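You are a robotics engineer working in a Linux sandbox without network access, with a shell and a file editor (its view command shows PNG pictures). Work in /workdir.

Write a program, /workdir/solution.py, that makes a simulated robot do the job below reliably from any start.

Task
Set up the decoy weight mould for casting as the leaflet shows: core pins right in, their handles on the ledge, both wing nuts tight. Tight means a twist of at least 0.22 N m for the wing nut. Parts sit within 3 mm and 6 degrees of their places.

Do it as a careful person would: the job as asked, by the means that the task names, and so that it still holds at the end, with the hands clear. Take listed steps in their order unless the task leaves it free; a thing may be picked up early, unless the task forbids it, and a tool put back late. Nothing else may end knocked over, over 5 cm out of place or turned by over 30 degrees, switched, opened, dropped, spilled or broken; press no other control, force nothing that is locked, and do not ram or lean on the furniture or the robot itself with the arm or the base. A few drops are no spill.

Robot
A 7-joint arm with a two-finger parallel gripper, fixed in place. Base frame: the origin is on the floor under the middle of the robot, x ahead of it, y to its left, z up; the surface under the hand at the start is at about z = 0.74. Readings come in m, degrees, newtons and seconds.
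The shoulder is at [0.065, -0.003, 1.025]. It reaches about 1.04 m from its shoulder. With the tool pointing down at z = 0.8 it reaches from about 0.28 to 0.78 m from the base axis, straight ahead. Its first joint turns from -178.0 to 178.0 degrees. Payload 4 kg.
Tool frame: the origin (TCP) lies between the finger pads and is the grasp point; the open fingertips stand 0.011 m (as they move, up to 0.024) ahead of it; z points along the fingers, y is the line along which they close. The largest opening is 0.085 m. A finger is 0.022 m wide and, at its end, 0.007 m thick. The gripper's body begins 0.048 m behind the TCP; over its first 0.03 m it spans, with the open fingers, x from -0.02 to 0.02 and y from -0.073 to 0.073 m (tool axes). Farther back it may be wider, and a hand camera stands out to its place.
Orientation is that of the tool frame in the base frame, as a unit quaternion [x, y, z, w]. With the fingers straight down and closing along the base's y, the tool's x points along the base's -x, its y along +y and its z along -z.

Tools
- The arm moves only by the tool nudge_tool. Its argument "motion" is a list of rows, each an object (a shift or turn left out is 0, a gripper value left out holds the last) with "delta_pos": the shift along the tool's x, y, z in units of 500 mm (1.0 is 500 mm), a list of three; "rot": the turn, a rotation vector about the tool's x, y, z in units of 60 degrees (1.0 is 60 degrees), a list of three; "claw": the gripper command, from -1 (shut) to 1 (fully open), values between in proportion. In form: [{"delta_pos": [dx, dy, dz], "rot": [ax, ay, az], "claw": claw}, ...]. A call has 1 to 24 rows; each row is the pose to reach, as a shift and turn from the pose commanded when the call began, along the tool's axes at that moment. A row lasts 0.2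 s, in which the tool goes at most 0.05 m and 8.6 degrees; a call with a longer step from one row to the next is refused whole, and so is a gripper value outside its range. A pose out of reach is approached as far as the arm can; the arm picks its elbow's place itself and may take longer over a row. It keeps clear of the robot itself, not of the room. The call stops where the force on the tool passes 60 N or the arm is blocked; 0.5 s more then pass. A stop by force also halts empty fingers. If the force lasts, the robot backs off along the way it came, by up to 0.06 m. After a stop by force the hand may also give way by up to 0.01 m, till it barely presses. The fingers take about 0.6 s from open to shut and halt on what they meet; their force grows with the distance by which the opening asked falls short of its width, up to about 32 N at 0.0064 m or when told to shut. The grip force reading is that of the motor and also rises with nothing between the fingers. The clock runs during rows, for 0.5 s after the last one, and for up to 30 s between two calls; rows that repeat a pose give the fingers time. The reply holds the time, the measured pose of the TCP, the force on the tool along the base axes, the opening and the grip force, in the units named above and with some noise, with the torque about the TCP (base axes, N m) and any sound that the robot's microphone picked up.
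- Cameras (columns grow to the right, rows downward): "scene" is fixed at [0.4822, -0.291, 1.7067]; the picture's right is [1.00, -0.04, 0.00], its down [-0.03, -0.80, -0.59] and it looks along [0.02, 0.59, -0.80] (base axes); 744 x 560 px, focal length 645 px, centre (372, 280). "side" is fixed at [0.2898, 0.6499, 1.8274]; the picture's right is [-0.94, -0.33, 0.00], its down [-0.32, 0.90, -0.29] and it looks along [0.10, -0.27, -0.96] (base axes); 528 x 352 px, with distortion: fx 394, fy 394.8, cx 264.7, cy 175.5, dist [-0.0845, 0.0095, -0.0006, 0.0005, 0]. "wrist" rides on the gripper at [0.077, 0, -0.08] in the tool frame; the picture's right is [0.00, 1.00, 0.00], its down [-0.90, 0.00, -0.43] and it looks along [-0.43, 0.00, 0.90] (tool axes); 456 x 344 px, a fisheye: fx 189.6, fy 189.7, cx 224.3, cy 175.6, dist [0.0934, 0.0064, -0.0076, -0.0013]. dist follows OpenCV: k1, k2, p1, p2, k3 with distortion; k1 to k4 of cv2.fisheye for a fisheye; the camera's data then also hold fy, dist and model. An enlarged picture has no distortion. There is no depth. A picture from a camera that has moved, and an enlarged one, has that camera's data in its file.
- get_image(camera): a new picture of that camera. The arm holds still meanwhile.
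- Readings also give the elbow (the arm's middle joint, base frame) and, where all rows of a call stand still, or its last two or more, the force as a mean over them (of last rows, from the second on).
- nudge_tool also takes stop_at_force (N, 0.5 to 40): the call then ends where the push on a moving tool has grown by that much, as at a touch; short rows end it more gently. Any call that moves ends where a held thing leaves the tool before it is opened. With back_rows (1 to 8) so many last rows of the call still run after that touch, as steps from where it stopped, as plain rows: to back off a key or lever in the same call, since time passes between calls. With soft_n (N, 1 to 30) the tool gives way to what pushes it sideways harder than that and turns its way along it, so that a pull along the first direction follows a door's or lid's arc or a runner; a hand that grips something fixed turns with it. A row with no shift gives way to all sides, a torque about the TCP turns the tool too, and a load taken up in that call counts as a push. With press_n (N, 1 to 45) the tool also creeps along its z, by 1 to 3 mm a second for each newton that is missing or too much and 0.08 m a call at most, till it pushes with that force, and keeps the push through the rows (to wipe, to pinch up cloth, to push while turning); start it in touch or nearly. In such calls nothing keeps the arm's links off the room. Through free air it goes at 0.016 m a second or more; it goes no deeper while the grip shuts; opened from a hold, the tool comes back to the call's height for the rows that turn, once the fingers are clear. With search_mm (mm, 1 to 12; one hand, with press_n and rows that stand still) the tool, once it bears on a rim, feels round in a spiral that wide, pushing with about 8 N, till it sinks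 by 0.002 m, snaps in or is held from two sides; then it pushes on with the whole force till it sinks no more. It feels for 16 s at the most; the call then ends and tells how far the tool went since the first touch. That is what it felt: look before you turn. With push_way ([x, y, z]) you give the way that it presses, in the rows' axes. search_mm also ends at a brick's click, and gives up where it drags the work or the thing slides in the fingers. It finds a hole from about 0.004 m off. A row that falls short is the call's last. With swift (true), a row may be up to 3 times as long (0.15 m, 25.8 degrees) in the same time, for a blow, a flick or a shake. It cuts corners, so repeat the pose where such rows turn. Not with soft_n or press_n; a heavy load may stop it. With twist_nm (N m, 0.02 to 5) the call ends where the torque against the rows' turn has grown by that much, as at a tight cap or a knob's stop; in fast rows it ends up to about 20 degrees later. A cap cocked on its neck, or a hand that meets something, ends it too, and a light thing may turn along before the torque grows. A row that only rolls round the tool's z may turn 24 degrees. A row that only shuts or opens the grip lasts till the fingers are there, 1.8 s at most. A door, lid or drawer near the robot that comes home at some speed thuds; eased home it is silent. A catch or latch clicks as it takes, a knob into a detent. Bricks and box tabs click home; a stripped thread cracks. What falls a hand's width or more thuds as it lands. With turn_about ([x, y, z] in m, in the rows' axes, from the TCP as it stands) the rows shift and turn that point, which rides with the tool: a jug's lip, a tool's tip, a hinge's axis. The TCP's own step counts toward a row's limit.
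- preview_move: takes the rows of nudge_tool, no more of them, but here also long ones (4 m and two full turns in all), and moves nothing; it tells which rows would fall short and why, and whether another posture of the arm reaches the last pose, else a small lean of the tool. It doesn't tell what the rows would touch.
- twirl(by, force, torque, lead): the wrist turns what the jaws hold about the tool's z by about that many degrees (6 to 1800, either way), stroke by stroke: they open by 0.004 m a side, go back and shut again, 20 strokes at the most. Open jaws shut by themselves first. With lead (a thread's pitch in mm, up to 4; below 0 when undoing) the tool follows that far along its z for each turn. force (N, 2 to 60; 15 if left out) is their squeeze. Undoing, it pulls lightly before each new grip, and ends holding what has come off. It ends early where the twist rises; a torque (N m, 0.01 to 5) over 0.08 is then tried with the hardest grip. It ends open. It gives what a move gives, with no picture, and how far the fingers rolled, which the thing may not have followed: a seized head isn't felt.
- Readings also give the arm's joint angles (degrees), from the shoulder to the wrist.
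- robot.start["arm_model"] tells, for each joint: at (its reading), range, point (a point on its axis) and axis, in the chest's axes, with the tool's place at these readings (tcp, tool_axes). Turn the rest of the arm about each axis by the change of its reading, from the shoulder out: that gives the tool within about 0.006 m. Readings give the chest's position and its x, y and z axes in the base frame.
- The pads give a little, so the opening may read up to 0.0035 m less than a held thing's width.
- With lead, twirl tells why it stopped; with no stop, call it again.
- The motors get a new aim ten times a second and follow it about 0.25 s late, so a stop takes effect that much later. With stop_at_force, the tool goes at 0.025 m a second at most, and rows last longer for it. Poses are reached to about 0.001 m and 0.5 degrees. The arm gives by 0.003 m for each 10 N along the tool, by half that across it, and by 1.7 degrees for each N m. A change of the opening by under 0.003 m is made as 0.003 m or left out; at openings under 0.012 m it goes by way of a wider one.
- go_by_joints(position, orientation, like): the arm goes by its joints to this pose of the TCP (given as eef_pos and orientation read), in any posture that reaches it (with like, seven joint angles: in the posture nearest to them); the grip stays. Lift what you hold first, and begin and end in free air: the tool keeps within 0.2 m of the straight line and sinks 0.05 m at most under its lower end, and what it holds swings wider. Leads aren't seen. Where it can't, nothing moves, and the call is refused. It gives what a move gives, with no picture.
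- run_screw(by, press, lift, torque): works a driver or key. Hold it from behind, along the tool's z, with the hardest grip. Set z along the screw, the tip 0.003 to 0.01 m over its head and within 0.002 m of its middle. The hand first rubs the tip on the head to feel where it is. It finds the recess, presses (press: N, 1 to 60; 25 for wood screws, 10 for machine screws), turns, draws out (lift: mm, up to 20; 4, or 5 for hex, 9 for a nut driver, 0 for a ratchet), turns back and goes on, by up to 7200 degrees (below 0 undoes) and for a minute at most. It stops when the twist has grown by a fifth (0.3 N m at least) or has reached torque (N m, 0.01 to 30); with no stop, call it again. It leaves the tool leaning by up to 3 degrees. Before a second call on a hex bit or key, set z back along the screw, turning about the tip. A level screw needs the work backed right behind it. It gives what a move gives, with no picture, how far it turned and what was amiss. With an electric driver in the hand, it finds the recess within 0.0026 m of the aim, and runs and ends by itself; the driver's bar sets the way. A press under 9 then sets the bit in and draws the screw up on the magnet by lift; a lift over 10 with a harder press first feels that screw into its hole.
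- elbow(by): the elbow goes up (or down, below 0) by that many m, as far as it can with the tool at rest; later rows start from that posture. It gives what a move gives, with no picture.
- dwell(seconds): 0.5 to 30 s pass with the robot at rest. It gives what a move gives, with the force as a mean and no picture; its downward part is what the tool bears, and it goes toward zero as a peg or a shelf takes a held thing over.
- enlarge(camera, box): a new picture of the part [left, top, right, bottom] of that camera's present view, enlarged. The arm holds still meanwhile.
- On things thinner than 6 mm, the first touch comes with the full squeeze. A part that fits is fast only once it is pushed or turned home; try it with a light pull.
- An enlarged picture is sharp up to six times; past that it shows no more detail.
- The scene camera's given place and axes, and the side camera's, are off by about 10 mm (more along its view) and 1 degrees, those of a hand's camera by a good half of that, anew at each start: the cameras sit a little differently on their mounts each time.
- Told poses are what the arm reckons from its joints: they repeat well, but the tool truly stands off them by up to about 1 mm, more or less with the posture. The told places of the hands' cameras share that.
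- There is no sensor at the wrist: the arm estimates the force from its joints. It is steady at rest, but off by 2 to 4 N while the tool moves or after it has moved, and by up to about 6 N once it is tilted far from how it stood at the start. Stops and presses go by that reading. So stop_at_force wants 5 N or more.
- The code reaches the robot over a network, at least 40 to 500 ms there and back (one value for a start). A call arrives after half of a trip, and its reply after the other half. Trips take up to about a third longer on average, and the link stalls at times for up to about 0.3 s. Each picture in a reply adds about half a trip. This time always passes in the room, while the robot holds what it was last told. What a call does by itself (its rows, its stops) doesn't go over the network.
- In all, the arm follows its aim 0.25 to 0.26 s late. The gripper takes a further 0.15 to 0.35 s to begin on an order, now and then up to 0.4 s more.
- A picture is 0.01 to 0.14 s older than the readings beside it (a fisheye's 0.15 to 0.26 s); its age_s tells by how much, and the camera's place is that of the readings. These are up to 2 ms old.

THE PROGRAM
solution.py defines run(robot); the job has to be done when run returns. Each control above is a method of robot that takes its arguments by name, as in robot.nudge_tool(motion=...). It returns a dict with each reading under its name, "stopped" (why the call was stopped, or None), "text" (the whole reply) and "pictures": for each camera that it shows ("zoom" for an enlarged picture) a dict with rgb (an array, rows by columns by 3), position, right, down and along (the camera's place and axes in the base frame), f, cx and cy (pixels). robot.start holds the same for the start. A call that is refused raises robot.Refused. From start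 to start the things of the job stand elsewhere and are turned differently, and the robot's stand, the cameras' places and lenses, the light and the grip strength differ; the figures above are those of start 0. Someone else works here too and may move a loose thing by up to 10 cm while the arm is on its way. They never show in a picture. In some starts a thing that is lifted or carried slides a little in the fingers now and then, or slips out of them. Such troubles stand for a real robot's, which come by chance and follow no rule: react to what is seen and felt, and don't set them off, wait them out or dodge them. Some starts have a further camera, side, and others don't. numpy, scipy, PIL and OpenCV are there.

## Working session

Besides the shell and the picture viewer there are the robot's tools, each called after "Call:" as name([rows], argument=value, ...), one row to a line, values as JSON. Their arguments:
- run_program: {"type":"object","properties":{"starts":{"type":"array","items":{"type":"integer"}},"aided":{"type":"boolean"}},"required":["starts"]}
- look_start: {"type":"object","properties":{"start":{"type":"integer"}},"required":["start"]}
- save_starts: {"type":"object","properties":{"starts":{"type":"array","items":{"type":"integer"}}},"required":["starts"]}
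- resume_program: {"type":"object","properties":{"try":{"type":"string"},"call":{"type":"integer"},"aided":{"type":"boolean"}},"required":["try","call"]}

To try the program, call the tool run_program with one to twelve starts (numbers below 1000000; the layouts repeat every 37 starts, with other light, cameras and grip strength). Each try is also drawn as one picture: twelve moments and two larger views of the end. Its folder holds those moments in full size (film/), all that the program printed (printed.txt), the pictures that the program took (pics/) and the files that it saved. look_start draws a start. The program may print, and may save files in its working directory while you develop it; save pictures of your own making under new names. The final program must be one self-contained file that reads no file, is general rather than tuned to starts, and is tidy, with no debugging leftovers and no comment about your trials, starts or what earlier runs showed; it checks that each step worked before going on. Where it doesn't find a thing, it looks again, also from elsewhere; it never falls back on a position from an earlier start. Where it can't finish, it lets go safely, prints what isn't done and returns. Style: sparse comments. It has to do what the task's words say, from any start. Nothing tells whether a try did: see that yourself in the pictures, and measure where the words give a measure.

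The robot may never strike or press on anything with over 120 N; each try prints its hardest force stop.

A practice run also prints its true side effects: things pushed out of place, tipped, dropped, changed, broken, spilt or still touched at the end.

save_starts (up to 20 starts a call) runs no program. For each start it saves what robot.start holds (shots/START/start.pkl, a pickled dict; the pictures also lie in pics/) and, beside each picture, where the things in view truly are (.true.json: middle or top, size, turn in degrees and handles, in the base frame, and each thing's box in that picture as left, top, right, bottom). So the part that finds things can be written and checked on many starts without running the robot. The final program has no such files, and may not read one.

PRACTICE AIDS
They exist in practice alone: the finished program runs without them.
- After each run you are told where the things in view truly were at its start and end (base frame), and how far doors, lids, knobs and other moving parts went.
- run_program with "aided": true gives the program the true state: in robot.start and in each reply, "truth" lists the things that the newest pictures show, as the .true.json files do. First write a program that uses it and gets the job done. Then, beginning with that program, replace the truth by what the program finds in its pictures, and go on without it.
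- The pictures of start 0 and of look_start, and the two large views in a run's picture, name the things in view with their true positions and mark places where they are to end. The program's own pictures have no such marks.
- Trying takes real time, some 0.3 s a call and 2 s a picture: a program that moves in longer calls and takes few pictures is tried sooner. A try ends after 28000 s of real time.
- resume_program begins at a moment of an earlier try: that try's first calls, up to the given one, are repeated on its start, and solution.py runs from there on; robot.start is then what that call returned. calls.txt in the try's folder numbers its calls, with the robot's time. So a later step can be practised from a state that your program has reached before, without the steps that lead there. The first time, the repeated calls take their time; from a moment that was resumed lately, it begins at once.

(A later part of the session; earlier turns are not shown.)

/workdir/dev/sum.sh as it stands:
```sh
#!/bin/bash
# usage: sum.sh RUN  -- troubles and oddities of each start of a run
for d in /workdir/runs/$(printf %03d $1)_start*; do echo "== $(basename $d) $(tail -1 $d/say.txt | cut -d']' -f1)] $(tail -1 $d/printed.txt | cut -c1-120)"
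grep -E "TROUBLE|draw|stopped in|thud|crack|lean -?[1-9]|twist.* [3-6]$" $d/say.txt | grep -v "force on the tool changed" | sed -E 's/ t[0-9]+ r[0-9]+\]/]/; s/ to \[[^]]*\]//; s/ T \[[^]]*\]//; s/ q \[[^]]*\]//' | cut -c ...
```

Call:
run_program(starts=[429,430,431,432,433,434,435,436,439,441,442,443], aided=true)

```text
start 429: the program ran to its end; ended at 1243 s after 589 calls; force stops 0; side effects: none; picture: runs/059_start429/film.png
truly, at the start (base frame, m): guide pin middle [0.47, 0.487, 0.76], turned -48.0 degrees; guide pin middle [0.537, 0.412, 0.76], turned -48.0 degrees; core pin middle [0.241, 0.573, 0.748], turned 9.0 degrees; pouring cup middle [0.135, 0.451, 0.755], turned 65.0 degrees; core pin middle [0.277, 0.445, 0.748], turned -9.0 degrees; pouring cup middle [0.653, 0.331, 0.755], turned 7.0 degrees; core pin middle [0.357, 0.404, 0.748], turned -30.0 degrees; pouring cup middle [0.415, 0.227, 0.755], turned -109.0 degrees; core pin middle [0.315, 0.259, 0.748], turned -78.0 degrees; pouring cup middle [0.392, 0.173, 0.755], turned 84.0 degrees; mould top middle [0.872, -0.019, 0.751], turned 117.0 degrees; brass collar middle [0.772, -0.123, 0.744], turned 167.0 degrees; brass collar middle [0.73, -0.076, 0.744], turned 60.0 degrees; wing nut middle [0.707, 0.037, 0.75], turned -3.0 degrees; wing nut middle [0.661, -0.003, 0.75], turned 119.0 degrees; pin block middle [0.52, 0.464, 0.746], turned -48.0 degrees
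truly, at the end (base frame, m): guide pin middle [0.612, 0.189, 0.766], turned -76.0 degrees; core pin middle [0.594, 0.202, 0.766], turned -45.0 degrees; pouring cup middle [0.607, 0.215, 0.794], turned -30.0 degrees; core pin middle [0.572, 0.225, 0.766], turned -45.0 degrees; pouring cup middle [0.539, 0.283, 0.794], turned -8.0 degrees; core pin middle [0.525, 0.269, 0.766], turned -45.0 degrees; pouring cup middle [0.562, 0.26, 0.794], turned -170.0 degrees; core pin middle [0.549, 0.247, 0.766], turned -45.0 degrees; pouring cup middle [0.585, 0.238, 0.794], turned 28.0 degrees; mould top middle [0.573, 0.249, 0.777], turned 135.0 degrees; brass collar middle [0.638, 0.183, 0.792], turned -163.0 degrees; brass collar middle [0.508, 0.313, 0.792], turned 90.0 degrees; wing nut middle [0.508, 0.313, 0.806], turned 123.0 degrees; wing nut middle [0.638, 0.183, 0.806], turned -92.0 degrees; pin block middle [0.52, 0.464, 0.746], turned -48.0 degrees; decoy weight mould leaflet middle [0.743, 0.476, 0.873], turned -44.0 degrees
The mould is set up.

start 430: the program ran to its end; ended at 980 s after 475 calls; force stops 0; side effects: none; picture: runs/059_start430/film.png
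truly, at the start (base frame, m): guide pin middle [0.338, 0.621, 0.76], turned -45.0 degrees; guide pin middle [0.446, 0.31, 0.756], turned -86.0 degrees; core pin middle [0.223, 0.626, 0.748], turned -41.0 degrees; pouring cup middle [0.553, 0.535, 0.755], turned -18.0 degrees; core pin middle [0.272, 0.523, 0.748], turned -9.0 degrees; pouring cup middle [0.339, 0.325, 0.755], turned -17.0 degrees; core pin middle [0.315, 0.463, 0.748], turned -45.0 degrees; pouring cup middle [0.341, 0.431, 0.755], turned -36.0 degrees; core pin middle [0.42, 0.278, 0.748], turned -134.0 degrees; pouring cup middle [0.531, 0.681, 0.755], turned 46.0 degrees; mould top middle [0.78, 0.232, 0.751], turned -104.0 degrees; brass collar middle [0.505, 0.302, 0.744], turned 37.0 degrees; brass collar middle [0.653, 0.028, 0.744], turned -163.0 degrees; wing nut middle [0.625, 0.155, 0.75], turned 94.0 degrees; wing nut middle [0.809, 0.009, 0.75], turned -3.0 degrees
truly, at the end (base frame, m): guide pin middle [0.612, 0.33, 0.766], turned -76.0 degrees; core pin middle [0.594, 0.343, 0.766], turned -45.0 degrees; pouring cup middle [0.539, 0.423, 0.794], turned -51.0 degrees; core pin middle [0.571, 0.366, 0.766], turned -45.0 degrees; pouring cup middle [0.585, 0.377, 0.794], turned -98.0 degrees; core pin middle [0.549, 0.389, 0.766], turned -45.0 degrees; pouring cup middle [0.562, 0.401, 0.794], turned -127.0 degrees; core pin middle [0.527, 0.411, 0.766], turned -45.0 degrees; pouring cup middle [0.606, 0.355, 0.794], turned -30.0 degrees; mould top middle [0.573, 0.389, 0.777], turned 135.0 degrees; brass collar middle [0.508, 0.454, 0.792], turned 52.0 degrees; brass collar middle [0.638, 0.324, 0.792], turned -134.0 degrees; wing nut middle [0.508, 0.454, 0.806], turned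 121.0 degrees; wing nut middle [0.638, 0.324, 0.806], turned 113.0 degrees; decoy weight mould leaflet middle [0.798, 0.578, 0.873], turned -36.0 degrees; pin block middle [0.389, 0.601, 0.746], turned -45.0 degrees
The mould is set up.

start 431: the program ran to its end; ended at 1045 s after 494 calls; force stops 0; side effects: none; picture: runs/059_start431/film.png
truly, at the start (base frame, m): guide pin middle [0.414, 0.558, 0.76], turned -38.0 degrees; guide pin middle [0.484, 0.377, 0.756], turned 68.0 degrees; core pin middle [0.19, 0.487, 0.748], turned 3.0 degrees; pouring cup middle [0.469, 0.216, 0.755], turned -59.0 degrees; core pin middle [0.318, 0.451, 0.748], turned -40.0 degrees; pouring cup middle [0.597, 0.462, 0.755], turned -129.0 degrees; core pin middle [0.378, 0.441, 0.748], turned -56.0 degrees; pouring cup middle [0.553, 0.572, 0.751], turned -34.0 degrees; core pin middle [0.451, 0.283, 0.748], turned 124.0 degrees; pouring cup middle [0.347, 0.301, 0.755], turned -37.0 degrees; mould top middle [0.837, 0.006, 0.751], turned 1.0 degrees; brass collar middle [0.53, 0.229, 0.744], turned -149.0 degrees; brass collar middle [0.697, 0.036, 0.744], turned 57.0 degrees; wing nut middle [0.608, 0.069, 0.75], turned -61.0 degrees; wing nut middle [0.719, -0.078, 0.75], turned 62.0 degrees
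truly, at the end (base frame, m): guide pin middle [0.683, 0.259, 0.766], turned -67.0 degrees; core pin middle [0.642, 0.295, 0.766], turned -46.0 degrees; pouring cup middle [0.632, 0.33, 0.794], turned -119.0 degrees; core pin middle [0.62, 0.318, 0.766], turned -46.0 degrees; pouring cup middle [0.609, 0.352, 0.794], turned -144.0 degrees; core pin middle [0.597, 0.34, 0.766], turned -46.0 degrees; pouring cup middle [0.678, 0.284, 0.794], turned -97.0 degrees; core pin middle [0.665, 0.273, 0.766], turned -45.0 degrees; pouring cup middle [0.654, 0.307, 0.794], turned -112.0 degrees; mould top middle [0.643, 0.319, 0.777], turned -45.0 degrees; brass collar middle [0.579, 0.384, 0.792], turned -149.0 degrees; brass collar middle [0.708, 0.254, 0.792], turned 71.0 degrees; wing nut middle [0.578, 0.383, 0.806], turned 103.0 degrees; wing nut middle [0.708, 0.253, 0.806], turned 134.0 degrees; decoy weight mould leaflet middle [0.825, 0.492, 0.873], turned -37.0 degrees; pin block middle [0.467, 0.544, 0.746], turned -38.0 degrees
The mould is set up.

start 432: the program ran to its end; ended at 1098 s after 475 calls; force stops 0; side effects: none; picture: runs/059_start432/film.png
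truly, at the start (base frame, m): guide pin middle [0.39, 0.283, 0.756], turned -1.0 degrees; guide pin middle [0.51, 0.169, 0.76], turned -122.0 degrees; core pin middle [0.316, 0.334, 0.748], turned -163.0 degrees; pouring cup middle [0.303, 0.097, 0.755], turned 142.0 degrees; core pin middle [0.354, 0.229, 0.748], turned -121.0 degrees; pouring cup middle [0.43, -0.112, 0.755], turned -175.0 degrees; core pin middle [0.374, 0.173, 0.748], turned -89.0 degrees; pouring cup middle [0.664, 0.348, 0.755], turned 155.0 degrees; core pin middle [0.399, 0.101, 0.748], turned -14.0 degrees; pouring cup middle [0.39, -0.014, 0.755], turned -107.0 degrees; mould top middle [0.549, -0.357, 0.751], turned -109.0 degrees; brass collar middle [0.366, -0.155, 0.744], turned -158.0 degrees; brass collar middle [0.373, -0.312, 0.744], turned 67.0 degrees; wing nut middle [0.427, -0.265, 0.75], turned -123.0 degrees; wing nut middle [0.393, -0.371, 0.75], turned 106.0 degrees
truly, at the end (base frame, m): guide pin middle [0.516, -0.15, 0.766], turned -61.0 degrees; guide pin middle [0.544, -0.01, 0.766], turned -151.0 degrees; core pin middle [0.513, -0.128, 0.766], turned -90.0 degrees; pouring cup middle [0.531, -0.096, 0.794], turned 52.0 degrees; core pin middle [0.513, -0.096, 0.766], turned -90.0 degrees; pouring cup middle [0.53, -0.031, 0.794], turned 171.0 degrees; core pin middle [0.513, -0.064, 0.766], turned -90.0 degrees; pouring cup middle [0.53, -0.128, 0.794], turned 50.0 degrees; core pin middle [0.513, -0.032, 0.766], turned -90.0 degrees; pouring cup middle [0.53, -0.064, 0.794], turned 171.0 degrees; mould top middle [0.53, -0.079, 0.777], turned -90.0 degrees; brass collar middle [0.531, 0.012, 0.792], turned -128.0 degrees; brass collar middle [0.53, -0.172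, 0.792], turned 97.0 degrees; wing nut middle [0.53, 0.012, 0.806], turned 70.0 degrees; wing nut middle [0.53, -0.172, 0.806], turned -134.0 degrees; decoy weight mould leaflet middle [0.759, -0.147, 0.873], turned -97.0 degrees
The mould is set up.

start 433: the program ran to its end; ended at 1121 s after 513 calls; force stops 0; side effects: none; picture: runs/059_start433/film.png
truly, at the start (base frame, m): guide pin middle [0.393, 0.599, 0.76], turned -43.0 degrees; guide pin middle [0.578, 0.487, 0.756], turned 21.0 degrees; core pin middle [0.206, 0.494, 0.748], turned -179.0 degrees; pouring cup middle [0.274, 0.435, 0.755], turned -88.0 degrees; core pin middle [0.349, 0.511, 0.748], turned 33.0 degrees; pouring cup middle [0.462, 0.231, 0.755], turned -111.0 degrees; core pin middle [0.391, 0.436, 0.748], turned -48.0 degrees; pouring cup middle [0.652, 0.422, 0.755], turned -41.0 degrees; core pin middle [0.387, 0.318, 0.748], turned 96.0 degrees; pouring cup middle [0.732, 0.364, 0.755], turned -60.0 degrees; mould top middle [0.864, 0.14, 0.751], turned 118.0 degrees; brass collar middle [0.488, 0.286, 0.744], turned -30.0 degrees; brass collar middle [0.674, 0.142, 0.744], turned 39.0 degrees; wing nut middle [0.678, -0.022, 0.75], turned 137.0 degrees; wing nut middle [0.766, 0.095, 0.75], turned 31.0 degrees
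truly, at the end (base frame, m): guide pin middle [0.683, 0.259, 0.766], turned -73.0 degrees; core pin middle [0.642, 0.295, 0.766], turned -46.0 degrees; pouring cup middle [0.677, 0.285, 0.794], turned -179.0 degrees; core pin middle [0.665, 0.272, 0.766], turned -45.0 degrees; pouring cup middle [0.655, 0.308, 0.794], turned -172.0 degrees; core pin middle [0.62, 0.318, 0.766], turned -46.0 degrees; pouring cup middle [0.61, 0.353, 0.794], turned -53.0 degrees; core pin middle [0.597, 0.34, 0.766], turned -46.0 degrees; pouring cup middle [0.633, 0.33, 0.794], turned -119.0 degrees; mould top middle [0.643, 0.319, 0.777], turned 135.0 degrees; brass collar middle [0.579, 0.384, 0.792], turned -31.0 degrees; brass collar middle [0.708, 0.253, 0.792], turned 38.0 degrees; wing nut middle [0.709, 0.253, 0.806], turned -49.0 degrees; wing nut middle [0.578, 0.383, 0.806], turned 132.0 degrees; decoy weight mould leaflet middle [0.767, 0.576, 0.873], turned -33.0 degrees; pin block middle [0.444, 0.58, 0.746], turned -43.0 degrees
The mould is set up.

start 434: the program ran to its end; ended at 692 s after 305 calls; force stops 0; side effects: none; picture: runs/059_start434/film.png
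truly, at the start (base frame, m): guide pin middle [0.398, 0.608, 0.76], turned -45.0 degrees; guide pin middle [0.392, 0.436, 0.756], turned 97.0 degrees; core pin middle [0.261, 0.642, 0.748], turned 146.0 degrees; pouring cup middle [0.524, 0.464, 0.755], turned -167.0 degrees; core pin middle [0.268, 0.414, 0.748], turned -44.0 degrees; pouring cup middle [0.479, 0.714, 0.755], turned 98.0 degrees; core pin middle [0.367, 0.505, 0.748], turned -71.0 degrees; pouring cup middle [0.465, 0.385, 0.755], turned 97.0 degrees; core pin middle [0.374, 0.37, 0.748], turned -110.0 degrees; pouring cup middle [0.421, 0.262, 0.755], turned 84.0 degrees; mould top middle [0.932, 0.198, 0.751], turned -161.0 degrees; brass collar middle [0.473, 0.366, 0.744], turned 94.0 degrees; brass collar middle [0.731, 0.157, 0.744], turned -137.0 degrees; wing nut middle [0.609, 0.07, 0.75], turned -20.0 degrees; wing nut middle [0.697, -0.044, 0.75], turned 88.0 degrees; pin block middle [0.449, 0.588, 0.746], turned -45.0 degrees
truly, at the end (base frame, m): guide pin middle [0.648, 0.294, 0.766], turned -75.0 degrees; guide pin middle [0.568, 0.413, 0.766], turned 66.0 degrees; core pin middle [0.621, 0.305, 0.768], turned -48.0 degrees; pouring cup middle [0.524, 0.464, 0.755], turned -167.0 degrees; core pin middle [0.605, 0.328, 0.766], turned -44.0 degrees; pouring cup middle [0.479, 0.714, 0.755], turned 98.0 degrees; core pin middle [0.585, 0.353, 0.767], turned -49.0 degrees; pouring cup middle [0.465, 0.385, 0.755], turned 97.0 degrees; core pin middle [0.563, 0.376, 0.766], turned -44.0 degrees; pouring cup middle [0.385, 0.272, 0.751], turned 76.0 degrees; mould top middle [0.27, 0.479, 0.751], turned 60.0 degrees; brass collar middle [0.473, 0.366, 0.744], turned 94.0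 degrees; brass collar middle [0.731, 0.157, 0.744], turned -137.0 degrees; wing nut middle [0.609, 0.07, 0.75], turned -20.0 degrees; wing nut middle [0.697, -0.044, 0.75], turned 88.0 degrees; decoy weight mould leaflet middle [0.764, 0.548, 0.873], turned -55.0 degrees
Stopped, as a core pin has left its place. Not fitted: core pin, mould top, brass collar, brass collar, wing nut, wing nut, pouring cup, pouring cup, pouring cup, pouring cup.

start 435: the program ran to its end; ended at 981 s after 503 calls; force stops 0; side effects: none; picture: runs/059_start435/film.png
truly, at the start (base frame, m): guide pin middle [0.209, 0.524, 0.756], turned -64.0 degrees; guide pin middle [0.414, 0.489, 0.76], turned -50.0 degrees; core pin middle [0.179, 0.498, 0.748], turned -134.0 degrees; pouring cup middle [0.445, 0.19, 0.755], turned 163.0 degrees; core pin middle [0.318, 0.461, 0.748], turned -16.0 degrees; pouring cup middle [0.182, 0.434, 0.755], turned -20.0 degrees; core pin middle [0.243, 0.382, 0.748], turned 138.0 degrees; pouring cup middle [0.411, 0.274, 0.755], turned -154.0 degrees; core pin middle [0.321, 0.331, 0.748], turned -36.0 degrees; pouring cup middle [0.363, 0.202, 0.755], turned -60.0 degrees; mould top middle [0.74, 0.153, 0.751], turned 91.0 degrees; brass collar middle [0.576, 0.018, 0.744], turned 90.0 degrees; brass collar middle [0.694, 0.328, 0.744], turned -108.0 degrees; wing nut middle [0.491, 0.151, 0.75], turned -18.0 degrees; wing nut middle [0.557, 0.112, 0.75], turned -13.0 degrees; pin block middle [0.398, 0.541, 0.746], turned -50.0 degrees
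truly, at the end (base frame, m): guide pin middle [0.612, 0.259, 0.766], turned -94.0 degrees; core pin middle [0.571, 0.295, 0.766], turned -46.0 degrees; pouring cup middle [0.562, 0.33, 0.794], turned 103.0 degrees; core pin middle [0.548, 0.317, 0.766], turned -46.0 degrees; pouring cup middle [0.607, 0.285, 0.794], turned -125.0 degrees; core pin middle [0.594, 0.272, 0.766], turned -46.0 degrees; pouring cup middle [0.539, 0.353, 0.794], turned 174.0 degrees; core pin middle [0.527, 0.34, 0.766], turned -46.0 degrees; pouring cup middle [0.584, 0.308, 0.794], turned -119.0 degrees; mould top middle [0.574, 0.319, 0.777], turned -45.0 degrees; brass collar middle [0.638, 0.253, 0.792], turned 120.0 degrees; brass collar middle [0.508, 0.384, 0.792], turned -92.0 degrees; wing nut middle [0.508, 0.383, 0.806], turned 124.0 degrees; wing nut middle [0.638, 0.253, 0.806], turned 91.0 degrees; decoy weight mould leaflet middle [0.701, 0.531, 0.873], turned -41.0 degrees; pin block middle [0.398, 0.541, 0.746], turned -50.0 degrees
The mould is set up.

start 436: the program ran to its end; ended at 974 s after 487 calls; force stops 0; side effects: none; picture: runs/059_start436/film.png
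truly, at the start (base frame, m): guide pin middle [0.419, 0.622, 0.76], turned -56.0 degrees; guide pin middle [0.476, 0.539, 0.76], turned -56.0 degrees; core pin middle [0.213, 0.6, 0.748], turned -132.0 degrees; pouring cup middle [0.374, 0.56, 0.755], turned -124.0 degrees; core pin middle [0.297, 0.458, 0.748], turned -47.0 degrees; pouring cup middle [0.24, 0.508, 0.755], turned -109.0 degrees; core pin middle [0.414, 0.37, 0.748], turned -34.0 degrees; pouring cup middle [0.165, 0.512, 0.755], turned -108.0 degrees; core pin middle [0.344, 0.442, 0.748], turned -54.0 degrees; pouring cup middle [0.704, 0.405, 0.755], turned -4.0 degrees; mould top middle [0.957, 0.138, 0.751], turned 167.0 degrees; brass collar middle [0.549, 0.195, 0.744], turned -37.0 degrees; brass collar middle [0.749, 0.254, 0.744], turned 108.0 degrees; wing nut middle [0.521, 0.145, 0.75], turned -8.0 degrees; wing nut middle [0.767, 0.069, 0.75], turned -5.0 degrees; pin block middle [0.466, 0.593, 0.746], turned -56.0 degrees
truly, at the end (base frame, m): guide pin middle [0.647, 0.294, 0.766], turned -86.0 degrees; core pin middle [0.63, 0.308, 0.766], turned -45.0 degrees; pouring cup middle [0.596, 0.365, 0.794], turned 145.0 degrees; core pin middle [0.607, 0.331, 0.766], turned -46.0 degrees; pouring cup middle [0.619, 0.342, 0.794], turned 145.0 degrees; core pin middle [0.562, 0.376, 0.766], turned -46.0 degrees; pouring cup middle [0.642, 0.32, 0.794], turned 146.0 degrees; core pin middle [0.585, 0.353, 0.766], turned -45.0 degrees; pouring cup middle [0.573, 0.388, 0.794], turned -3.0 degrees; mould top middle [0.607, 0.354, 0.777], turned 135.0 degrees; brass collar middle [0.543, 0.419, 0.792], turned -7.0 degrees; brass collar middle [0.673, 0.289, 0.792], turned 123.0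 degrees; wing nut middle [0.543, 0.419, 0.806], turned 112.0 degrees; wing nut middle [0.673, 0.288, 0.806], turned 117.0 degrees; decoy weight mould leaflet middle [0.806, 0.557, 0.873], turned -57.0 degrees; pin block middle [0.466, 0.593, 0.746], turned -56.0 degrees
The mould is set up.

start 439: the program ran to its end; ended at 1079 s after 489 calls; force stops 0; side effects: none; picture: runs/059_start439/film.png
truly, at the start (base frame, m): guide pin middle [0.338, 0.621, 0.76], turned -45.0 degrees; guide pin middle [0.414, 0.502, 0.756], turned -179.0 degrees; core pin middle [0.265, 0.574, 0.748], turned -35.0 degrees; pouring cup middle [0.171, 0.666, 0.755], turned 52.0 degrees; core pin middle [0.34, 0.456, 0.748], turned -39.0 degrees; pouring cup middle [0.448, 0.489, 0.751], turned 56.0 degrees; core pin middle [0.265, 0.494, 0.748], turned -32.0 degrees; pouring cup middle [0.503, 0.624, 0.755], turned -88.0 degrees; core pin middle [0.411, 0.341, 0.748], turned -124.0 degrees; pouring cup middle [0.472, 0.663, 0.755], turned -126.0 degrees; mould top middle [0.726, 0.038, 0.751], turned 40.0 degrees; brass collar middle [0.617, 0.178, 0.744], turned -75.0 degrees; brass collar middle [0.527, 0.192, 0.744], turned -179.0 degrees; wing nut middle [0.459, 0.206, 0.75], turned -95.0 degrees; wing nut middle [0.539, 0.121, 0.75], turned -78.0 degrees; pin block middle [0.389, 0.601, 0.746], turned -45.0 degrees
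truly, at the end (base frame, m): guide pin middle [0.612, 0.33, 0.766], turned -75.0 degrees; core pin middle [0.594, 0.343, 0.766], turned -45.0 degrees; pouring cup middle [0.584, 0.378, 0.794], turned -53.0 degrees; core pin middle [0.548, 0.388, 0.766], turned -46.0 degrees; pouring cup middle [0.606, 0.355, 0.794], turned -75.0 degrees; core pin middle [0.571, 0.366, 0.766], turned -46.0 degrees; pouring cup middle [0.539, 0.423, 0.794], turned -148.0 degrees; core pin middle [0.526, 0.411, 0.766], turned -46.0 degrees; pouring cup middle [0.561, 0.4, 0.794], turned 144.0 degrees; mould top middle [0.573, 0.389, 0.777], turned -45.0 degrees; brass collar middle [0.638, 0.324, 0.792], turned -62.0 degrees; brass collar middle [0.508, 0.454, 0.792], turned -150.0 degrees; wing nut middle [0.508, 0.454, 0.806], turned -62.0 degrees; wing nut middle [0.638, 0.324, 0.806], turned -71.0 degrees; decoy weight mould leaflet middle [0.665, 0.66, 0.873], turned -46.0 degrees; pin block middle [0.389, 0.601, 0.746], turned -45.0 degrees
The mould is set up.

start 441: the program ran to its end; ended at 871 s after 473 calls; force stops 0; side effects: none; picture: runs/059_start441/film.png
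truly, at the start (base frame, m): guide pin middle [0.518, 0.133, 0.76], turned -87.0 degrees; guide pin middle [0.415, -0.134, 0.756], turned -164.0 degrees; core pin middle [0.406, 0.29, 0.748], turned 89.0 degrees; pouring cup middle [0.559, 0.3, 0.755], turned -37.0 degrees; core pin middle [0.383, 0.115, 0.748], turned -99.0 degrees; pouring cup middle [0.494, 0.219, 0.755], turned -18.0 degrees; core pin middle [0.389, 0.051, 0.748], turned -92.0 degrees; pouring cup middle [0.713, 0.136, 0.755], turned -123.0 degrees; core pin middle [0.399, -0.041, 0.748], turned -163.0 degrees; pouring cup middle [0.329, -0.05, 0.755], turned -63.0 degrees; mould top middle [0.662, -0.488, 0.751], turned 12.0 degrees; brass collar middle [0.328, -0.157, 0.744], turned 20.0 degrees; brass collar middle [0.366, -0.29, 0.744], turned 155.0 degrees; wing nut middle [0.322, -0.447, 0.75], turned 96.0 degrees; wing nut middle [0.421, -0.406, 0.75], turned 12.0 degrees; pin block middle [0.542, 0.084, 0.746], turned -87.0 degrees
truly, at the end (base frame, m): guide pin middle [0.516, -0.25, 0.766], turned -126.0 degrees; core pin middle [0.512, -0.228, 0.766], turned -90.0 degrees; pouring cup middle [0.53, -0.196, 0.794], turned -142.0 degrees; core pin middle [0.512, -0.196, 0.766], turned -90.0 degrees; pouring cup middle [0.53, -0.163, 0.794], turned -143.0 degrees; core pin middle [0.512, -0.164, 0.766], turned -90.0 degrees; pouring cup middle [0.53, -0.227, 0.794], turned 147.0 degrees; core pin middle [0.513, -0.132, 0.766], turned -90.0 degrees; pouring cup middle [0.53, -0.131, 0.794], turned -78.0 degrees; mould top middle [0.53, -0.179, 0.777], turned -90.0 degrees; brass collar middle [0.53, -0.087, 0.792], turned 34.0 degrees; brass collar middle [0.53, -0.272, 0.792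], turned 169.0 degrees; wing nut middle [0.53, -0.272, 0.806], turned -131.0 degrees; wing nut middle [0.53, -0.088, 0.806], turned 74.0 degrees; decoy weight mould leaflet middle [0.802, -0.194, 0.873], turned -79.0 degrees; pin block middle [0.542, 0.084, 0.746], turned -87.0 degrees
The mould is set up.

start 442: the program ran to its end; ended at 1014 s after 494 calls; force stops 0; side effects: none; picture: runs/059_start442/film.png
truly, at the start (base frame, m): guide pin middle [0.311, 0.714, 0.756], turned 144.0 degrees; guide pin middle [0.405, 0.521, 0.76], turned -25.0 degrees; core pin middle [0.16, 0.572, 0.748], turned 78.0 degrees; pouring cup middle [0.316, 0.503, 0.751], turned 136.0 degrees; core pin middle [0.218, 0.501, 0.748], turned -67.0 degrees; pouring cup middle [0.367, 0.271, 0.755], turned 10.0 degrees; core pin middle [0.224, 0.397, 0.748], turned -72.0 degrees; pouring cup middle [0.204, 0.697, 0.755], turned 145.0 degrees; core pin middle [0.311, 0.403, 0.748], turned -52.0 degrees; pouring cup middle [0.402, 0.687, 0.755], turned -15.0 degrees; mould top middle [0.787, 0.223, 0.751], turned -140.0 degrees; brass collar middle [0.701, 0.317, 0.744], turned 101.0 degrees; brass collar middle [0.377, 0.338, 0.744], turned -5.0 degrees; wing nut middle [0.55, 0.133, 0.75], turned -152.0 degrees; wing nut middle [0.399, 0.19, 0.75], turned 150.0 degrees; pin block middle [0.369, 0.562, 0.746], turned -25.0 degrees
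truly, at the end (base frame, m): guide pin middle [0.577, 0.295, 0.766], turned 99.0 degrees; guide pin middle [0.498, 0.413, 0.766], turned -55.0 degrees; core pin middle [0.559, 0.307, 0.766], turned -45.0 degrees; pouring cup middle [0.571, 0.32, 0.794], turned 171.0 degrees; core pin middle [0.536, 0.33, 0.766], turned -46.0 degrees; pouring cup middle [0.504, 0.388, 0.794], turned -19.0 degrees; core pin middle [0.513, 0.353, 0.766], turned -46.0 degrees; pouring cup middle [0.549, 0.343, 0.794], turned 37.0 degrees; core pin middle [0.491, 0.376, 0.766], turned -46.0 degrees; pouring cup middle [0.526, 0.366, 0.794], turned -97.0 degrees; mould top middle [0.537, 0.354, 0.777], turned 135.0 degrees; brass collar middle [0.602, 0.29, 0.792], turned 102.0 degrees; brass collar middle [0.473, 0.419, 0.792], turned -4.0 degrees; wing nut middle [0.602, 0.289, 0.806], turned -73.0 degrees; wing nut middle [0.472, 0.419, 0.806], turned -54.0 degrees; decoy weight mould leaflet middle [0.687, 0.535, 0.873], turned -43.0 degrees
The mould is set up.

start 443: the program ran to its end; ended at 1087 s after 506 calls; force stops 0; side effects: none; picture: runs/059_start443/film.png
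truly, at the start (base frame, m): guide pin middle [0.198, 0.576, 0.756], turned -146.0 degrees; guide pin middle [0.339, 0.535, 0.76], turned -55.0 degrees; core pin middle [0.158, 0.517, 0.748], turned -51.0 degrees; pouring cup middle [0.429, 0.449, 0.755], turned -47.0 degrees; core pin middle [0.237, 0.473, 0.748], turned -29.0 degrees; pouring cup middle [0.109, 0.531, 0.755], turned -29.0 degrees; core pin middle [0.295, 0.378, 0.748], turned -20.0 degrees; pouring cup middle [0.204, 0.665, 0.755], turned 47.0 degrees; core pin middle [0.408, 0.331, 0.748], turned -137.0 degrees; pouring cup middle [0.407, 0.265, 0.755], turned 78.0 degrees; mould top middle [0.889, 0.193, 0.751], turned -27.0 degrees; brass collar middle [0.556, 0.066, 0.744], turned 160.0 degrees; brass collar middle [0.593, 0.015, 0.744], turned 95.0 degrees; wing nut middle [0.456, 0.2, 0.75], turned -45.0 degrees; wing nut middle [0.71, 0.11, 0.75], turned 0.0 degrees; pin block middle [0.329, 0.588, 0.746], turned -55.0 degrees
truly, at the end (base frame, m): guide pin middle [0.577, 0.294, 0.766], turned 167.0 degrees; core pin middle [0.559, 0.308, 0.766], turned -45.0 degrees; pouring cup middle [0.404, 0.449, 0.752], turned -73.0 degrees; core pin middle [0.536, 0.33, 0.766], turned -45.0 degrees; pouring cup middle [0.109, 0.531, 0.755], turned -29.0 degrees; core pin middle [0.514, 0.354, 0.766], turned -46.0 degrees; pouring cup middle [0.204, 0.665, 0.755], turned 47.0 degrees; core pin middle [0.49, 0.375, 0.766], turned -45.0 degrees; pouring cup middle [0.407, 0.265, 0.755], turned 78.0 degrees; mould top middle [0.537, 0.354, 0.777], turned -46.0 degrees; brass collar middle [0.451, 0.51, 0.751], turned -130.0 degrees; brass collar middle [0.603, 0.289, 0.792], turned -150.0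 degrees; wing nut middle [0.456, 0.2, 0.75], turned -45.0 degrees; wing nut middle [0.71, 0.11, 0.75], turned 0.0 degrees; pin block middle [0.329, 0.588, 0.746], turned -55.0 degrees; decoy weight mould leaflet middle [0.683, 0.512, 0.873], turned -40.0 degrees
Stopped, as a brass collar was not found. Not fitted: brass collar, wing nut, wing nut, pouring cup, pouring cup, pouring cup, pouring cup.
```

```bash
cd /workdir; N=14 W=130 bash dev/sum.sh 59 | grep -v "lean" | head -70
```

```text
== 059_start429 [c589 t1243 r1564] The mould is set up.
[c196] draw 0.4718 11 (-0.075, 0) None
[c214] rows 24  err [9.6,-6.5,-4.8] [-0.3,0.1,-0.6] F [0.5,-0.8,1.1] w 0 stopped in row 23: the held thing left the tool 
[c216] TROUBLE a mould top slipped out of the fingers
[c380] twist 0.72 -0.0175 high 0.0004206 stroke 11 [0.,0.3,0.74] 3
[c381] twist 0.71 -0.0175 high 0.0004164 stroke 11 [0.,0.3,0.74,0.73] 3
[c382] twist 0.46 -0.0175 high 0.0004125 stroke 11 [0.,0.3,0.74,0.73,0.48] 3
[c474] twist 0.59 -0.02917 high 0.0003433 stroke 11 [0.,-0.,0.13,0.62] 3
[c475] twist 0.52 -0.02917 high 0.0003387 stroke 11 [0.,-0.,0.13,0.62,0.55] 3
[c476] twist 0.41 -0.02917 high 0.0003346 stroke 11 [0.,-0.,0.13,0.62,0.55,0.44] 3
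[c547] rows 24  err [-141.8,33.1,-11.7] [0.3,-0.,25.3] F [0.3,0.4,0.6] w 0 stopped in row 10: the held thing left the tool 
[c549] TROUBLE a pouring cup slipped out of the fingers
== 059_start430 [c475 t980 r1206] The mould is set up.
[c296] twist 0.37 -0.07583 high 0.0004082 stroke 11 [0.,0.22,0.45] 3
[c297] twist 0.29 -0.07583 high 0.0004028 stroke 11 [0.,0.22,0.45,0.37] 3
[c298] twist 0.34 -0.07583 high 0.0003972 stroke 11 [0.,0.22,0.45,0.37,0.42] 3
[c299] twist 0.34 -0.07583 high 0.0003918 stroke 11 [0.,0.22,0.45,0.37,0.42,0.42] 3
[c300] twist 0.34 -0.07583 high 0.000387 stroke 11 [0.22,0.45,0.37,0.42,0.42,0.42] 3
[c301] twist 0.53 -0.07583 high 0.0003822 stroke 11 [0.45,0.37,0.42,0.42,0.42,0.61] 3
[c391] twist 0.42 -0.07833 high 0.0004437 stroke 11 [0.,0.31,0.5] 3
[c392] twist 0.49 -0.07833 high 0.0004375 stroke 11 [0.,0.31,0.5,0.57] 3
[c393] twist 0.43 -0.07833 high 0.0004315 stroke 11 [0.,0.31,0.5,0.57,0.51] 3
== 059_start431 [c494 t1045 r1298] The mould is set up.
[c299] twist 0.64 -0.0675 high 0.0003606 stroke 11 [0.,-0.05,0.06,0.71] 3
[c300] twist 0.38 -0.0675 high 0.0003547 stroke 11 [0.,-0.05,0.06,0.71,0.45] 3
[c301] twist 0.61 -0.0675 high 0.0003488 stroke 11 [0.,-0.05,0.06,0.71,0.45,0.68] 3
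[c385] twist 0.42 -0.08818 high 0.0005275 stroke 10 [-0.03,-0.04,0.04,0.04,0.24,0.51] 3
[c386] twist 0.51 -0.08818 high 0.0005212 stroke 10 [-0.04,0.04,0.04,0.24,0.51,0.6] 3
[c387] twist 0.28 -0.08818 high 0.0005155 stroke 10 [0.04,0.04,0.24,0.51,0.6,0.37] 3
== 059_start432 [c475 t1098 r1286] The mould is set up.
[c295] twist 0.5 -0.09917 high 0.0003737 stroke 11 [0.,-0.,0.31,0.6] 3
[c296] twist 0.68 -0.09917 high 0.0003681 stroke 11 [0.,-0.,0.31,0.6,0.78] 3
[c297] twist 0.75 -0.09917 high 0.0003638 stroke 11 [0.,-0.,0.31,0.6,0.78,0.85] 3
[c390] twist 0.3 -0.05583 high 0.0003686 stroke 11 [0.,0.29,-0.13,0.36] 3
[c391] twist 0.38 -0.05583 high 0.0003622 stroke 11 [0.,0.29,-0.13,0.36,0.44] 3
[c392] twist 0.66 -0.05583 high 0.0003561 stroke 11 [0.,0.29,-0.13,0.36,0.44,0.72] 3
== 059_start433 [c513 t1120 r1367] The mould is set up.
[c183] draw 1.129 5 (0.026, 0) None
[c194] draw 0.5797 3 (-0.075, 0) None
[c342] twist 0.37 -0.02167 high 0.0004633 stroke 11 [0.,0.39] 3
[c343] twist 0.53 -0.02167 high 0.0004568 stroke 11 [0.,0.39,0.55] 3
[c344] twist 0.5 -0.02167 high 0.0004494 stroke 11 [0.,0.39,0.55,0.52] 3
[c428] twist 0.43 -0.03 high 0.000509 stroke 10 [0.02,0.15,-0.01,0.05,0.07,0.46] 3
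[c429] twist 0.43 -0.03 high 0.000501 stroke 10 [0.15,-0.01,0.05,0.07,0.46,0.46] 3
[c430] twist 0.46 -0.03 high 0.0004936 stroke 10 [-0.01,0.05,0.07,0.46,0.46,0.49] 3
== 059_start434 [c305 t692 r940] Stopped, as a core pin has left its place. Not fitted: core pin, mould top, brass collar, brass collar, wing nut, wing n
[c188] draw 0.5634 19 (-0.075, 0) None
[c225] TROUBLE a mould top would not go in
[c227] rows 24  err [14.1,144.9,56.] [-0.,-0.1,-27.5] F [0.4,1.1,-2.] w 0 stopped in row 5: the held thing left the tool 
[c229] TROUBLE a mould top slipped out of the fingers
[c250] TROUBLE a mould top slipped out of the fingers
[c270] rows 11 {'stop_at_force': 20} err [-0.8,0.6,-3.7] [-0.,-0.3,-0.2] F [0.5,-0.9,-3.1] w 0 stopped in row 11: the held thing l
[c272] TROUBLE a mould top slipped out of the fingers
[c279] rows 11 {'stop_at_force': 20} err [5.7,-1.8,-32.8] [-0.1,-0.4,-0.3] F [-0.1,0.1,0.8] w 0 stopped in row 3: the held thing l
[c281] rows 10  err [-0.4,0.,-26.] [0.2,0.,0.2] F [-0.9,-0.2,-2.4] w 0 stopped in row 3: the held thing left the tool 
== 059_start435 [c503 t981 r1259] The mould is set up.
[c317] twist 0.37 -0.003333 high 0.000429 stroke 11 [0.,0.18,0.37] 3
[c318] twist 0.41 -0.003333 high 0.0004233 stroke 11 [0.,0.18,0.37,0.41] 3
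[c319] twist 0.46 -0.003333 high 0.0004174 stroke 11 [0.,0.18,0.37,0.41,0.46] 3
[c320] twist 0.64 -0.003333 high 0.0004118 stroke 11 [0.,0.18,0.37,0.41,0.46,0.64] 3
[c405] twist 0.29 -0.05273 high 0.0005661 stroke 10 [-0.04,-0.1,-0.02,0.18,0.03,0.34] 3
[c406] twist 0.22 -0.05273 high 0.0005575 stroke 10 [-0.1,-0.02,0.18,0.03,0.34,0.27] 3
[c407] twist 0.28 -0.05273 high 0.0005499 stroke 10 [-0.02,0.18,0.03,0.34,0.27,0.33] 3
[c408] twist 0.27 -0.05273 high 0.0005426 stroke 10 [0.18,0.03,0.34,0.27,0.33,0.32] 3
[c409] twist 0.17 -0.05273 high 0.0005347 stroke 10 [0.03,0.34,0.27,0.33,0.32,0.22] 3
[c416] twist 0.38 -0.04667 high 0.0003709 stroke 11 [0.,-0.1,-0.01,0.43] 3
[c417] twist 0.42 -0.04667 high 0.0003643 stroke 11 [0.,-0.1,-0.01,0.43,0.47] 3
[c418] twist 0.53 -0.04667 high 0.000358 stroke 11 [0.,-0.1,-0.01,0.43,0.47,0.58] 3
== 059_start436 [c487 t974 r1229] The mould is set up.
[c156] draw 0.6325 19 (-0.075, 0) None
```

```bash
cd /workdir; grep -E "confirm|patch|gather|TROUBLE|gripped|plan|standoff|in hand|down|draw|push" runs/059_start434/say.txt | sed -n '/draw/,$p' | cut -c1-190 | head -70
```

```text
[c188 t393 r561] draw 0.5634 19 (-0.075, 0) None
[c190 t396 r564] standoff 66 mould top snap 0.7899 both [-0.07,0.08,0.98,0.,0.,0.25] 0.8683 ('truth', [-1.5, -0.9, 1.0], -161.0, 0)
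[c199 t418 r591] plan mould top lean 8 slack 0.018 cost 1.165
[c201 t422 r595] standoff 68 mould top snap 0.8439 both [0.17,0.03,-0.06,0.,0.,0.65] 0.7979 ('truth', [-1.3, -0.1, 1.0], -119.0, 0)
[c204 t428 r599] gripped 0.052 off [0.22,-0.02,0.25]
[c209 t443 r626] in hand 69 mould top [-1.94,-1.05,-0.25] [-0.,0.1,-0.5] 0.6921 ('truth', [-0.8, 2.7, 0.6], 136.0, 0)
[c212 t448 r634] down [0.88,-1.13,37.22] 0.03706
[c214 t449 r637] in hand 71 mould top [0.35,-1.3,-0.] [-0.,0.3,-0.5] 0.6916 ('truth', [0.8, 0.8, 1.4], 136.0, 1)
[c217 t454 r646] down [-0.98,-0.65,28.82] 0.02881
[c220 t458 r654] in hand 73 mould top [-0.14,-1.5,1.28] [-0.1,7.3,-0.8] 0.7508 ('truth', [1.8, 0.7, -0.1], 136.0, 7)
[c223 t463 r663] down [-0.88,-0.44,27.97] 0.02861
[c225 t467 r669] TROUBLE a mould top would not go in
[c229 t475 r677] TROUBLE a mould top slipped out of the fingers
[c231 t478 r687] patch 75 mould top 5535 [0.5727,0.2574,0.747]
[c233 t485 r698] patch 76 mould top 6008 [0.5768,0.2705,0.747]
[c233 t485 r702] gather mould top width 0.06961 z 0.02 lean 0 slack 0.012
[c237 t502 r713] gripped 0.058 off [-0.67,-0.68,-0.37]
[c243 t513 r730] patch 77 mould top 6523 [0.5655,0.2708,0.747]
[c243 t513 r738] gather mould top width 0.06413 z 0.028 lean 37 slack 0.02
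[c247 t534 r751] gripped 0.0637 off [1.61,-3.54,-2.9]
[c250 t541 r757] TROUBLE a mould top slipped out of the fingers
[c253 t547 r769] patch 78 mould top 8648 [0.5437,0.2934,0.747]
[c253 t547 r777] gather mould top width 0.06752 z 0.024 lean -22 slack 0.012
[c258 t568 r791] gripped 0.06 off [-0.85,-0.23,-3.36]
[c265 t580 r810] patch 79 mould top 9680 [0.5408,0.3013,0.747]
[c265 t580 r816] gather mould top width 0.06436 z 0.028 lean 37 slack 0.02
[c269 t601 r828] gripped 0.0612 off [1.71,-4.51,-1.38]
[c272 t608 r834] TROUBLE a mould top slipped out of the fingers
[c274 t612 r842] patch 80 mould top 9664 [0.5143,0.3335,0.747]
[c274 t612 r853] gather mould top width 0.05742 z 0.028 lean -22 slack 0.02
[c278 t633 r865] gripped 0.0575 off [-8.07,6.58,-10.79]
[c281 t637 r869] TROUBLE a mould top slipped out of the fingers
[c283 t640 r877] patch 81 mould top 10465 [0.4937,0.3466,0.747]
[c283 t640 r880] gather mould top width 0.06308 z 0.024 lean 0 slack 0.02
[c287 t656 r893] gripped 0.052 off [-0.65,0.5,-1.23]
[c299 t686 r933] confirm 84 guide pin 0 [-0.02,0.22,0.01] 0.6529 0 [0.2,0.3,0.3] ('truth', [-0.2, -0.3, 1.0], 66.0, 0)
[c300 t686 r934] confirm 85 guide pin 0 [0.06,0.05,-0.01] 0.6202 0 [0.1,0.2,0.] ('truth', [-0.8, -1.4, 0.9], -75.0, 0)
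[c301 t686 r935] confirm 86 core pin 0 [1.06,0.56,-0.04] 0.8222 1.3 [1.1,0.9,0.2] ('truth', [0.8, 0.4, 1.0], -44.0, 0)
[c302 t686 r936] confirm 87 core pin 0 [-1.69,-0.31,0.09] 0.6667 3.9 [-1.7,-0.3,-0.1] ('truth', [-0.0, -0.2, 2.0], -49.0, 2)
[c304 t690 r938] confirm 88 core pin 0 [-1.75,-0.14,0.11] 0.6 4.1 [-1.9,-0.,0.7] ('truth', [-0.0, -0.2, 2.0], -49.0, 2)
[c304 t690 r938] TROUBLE a core pin has left its place
```

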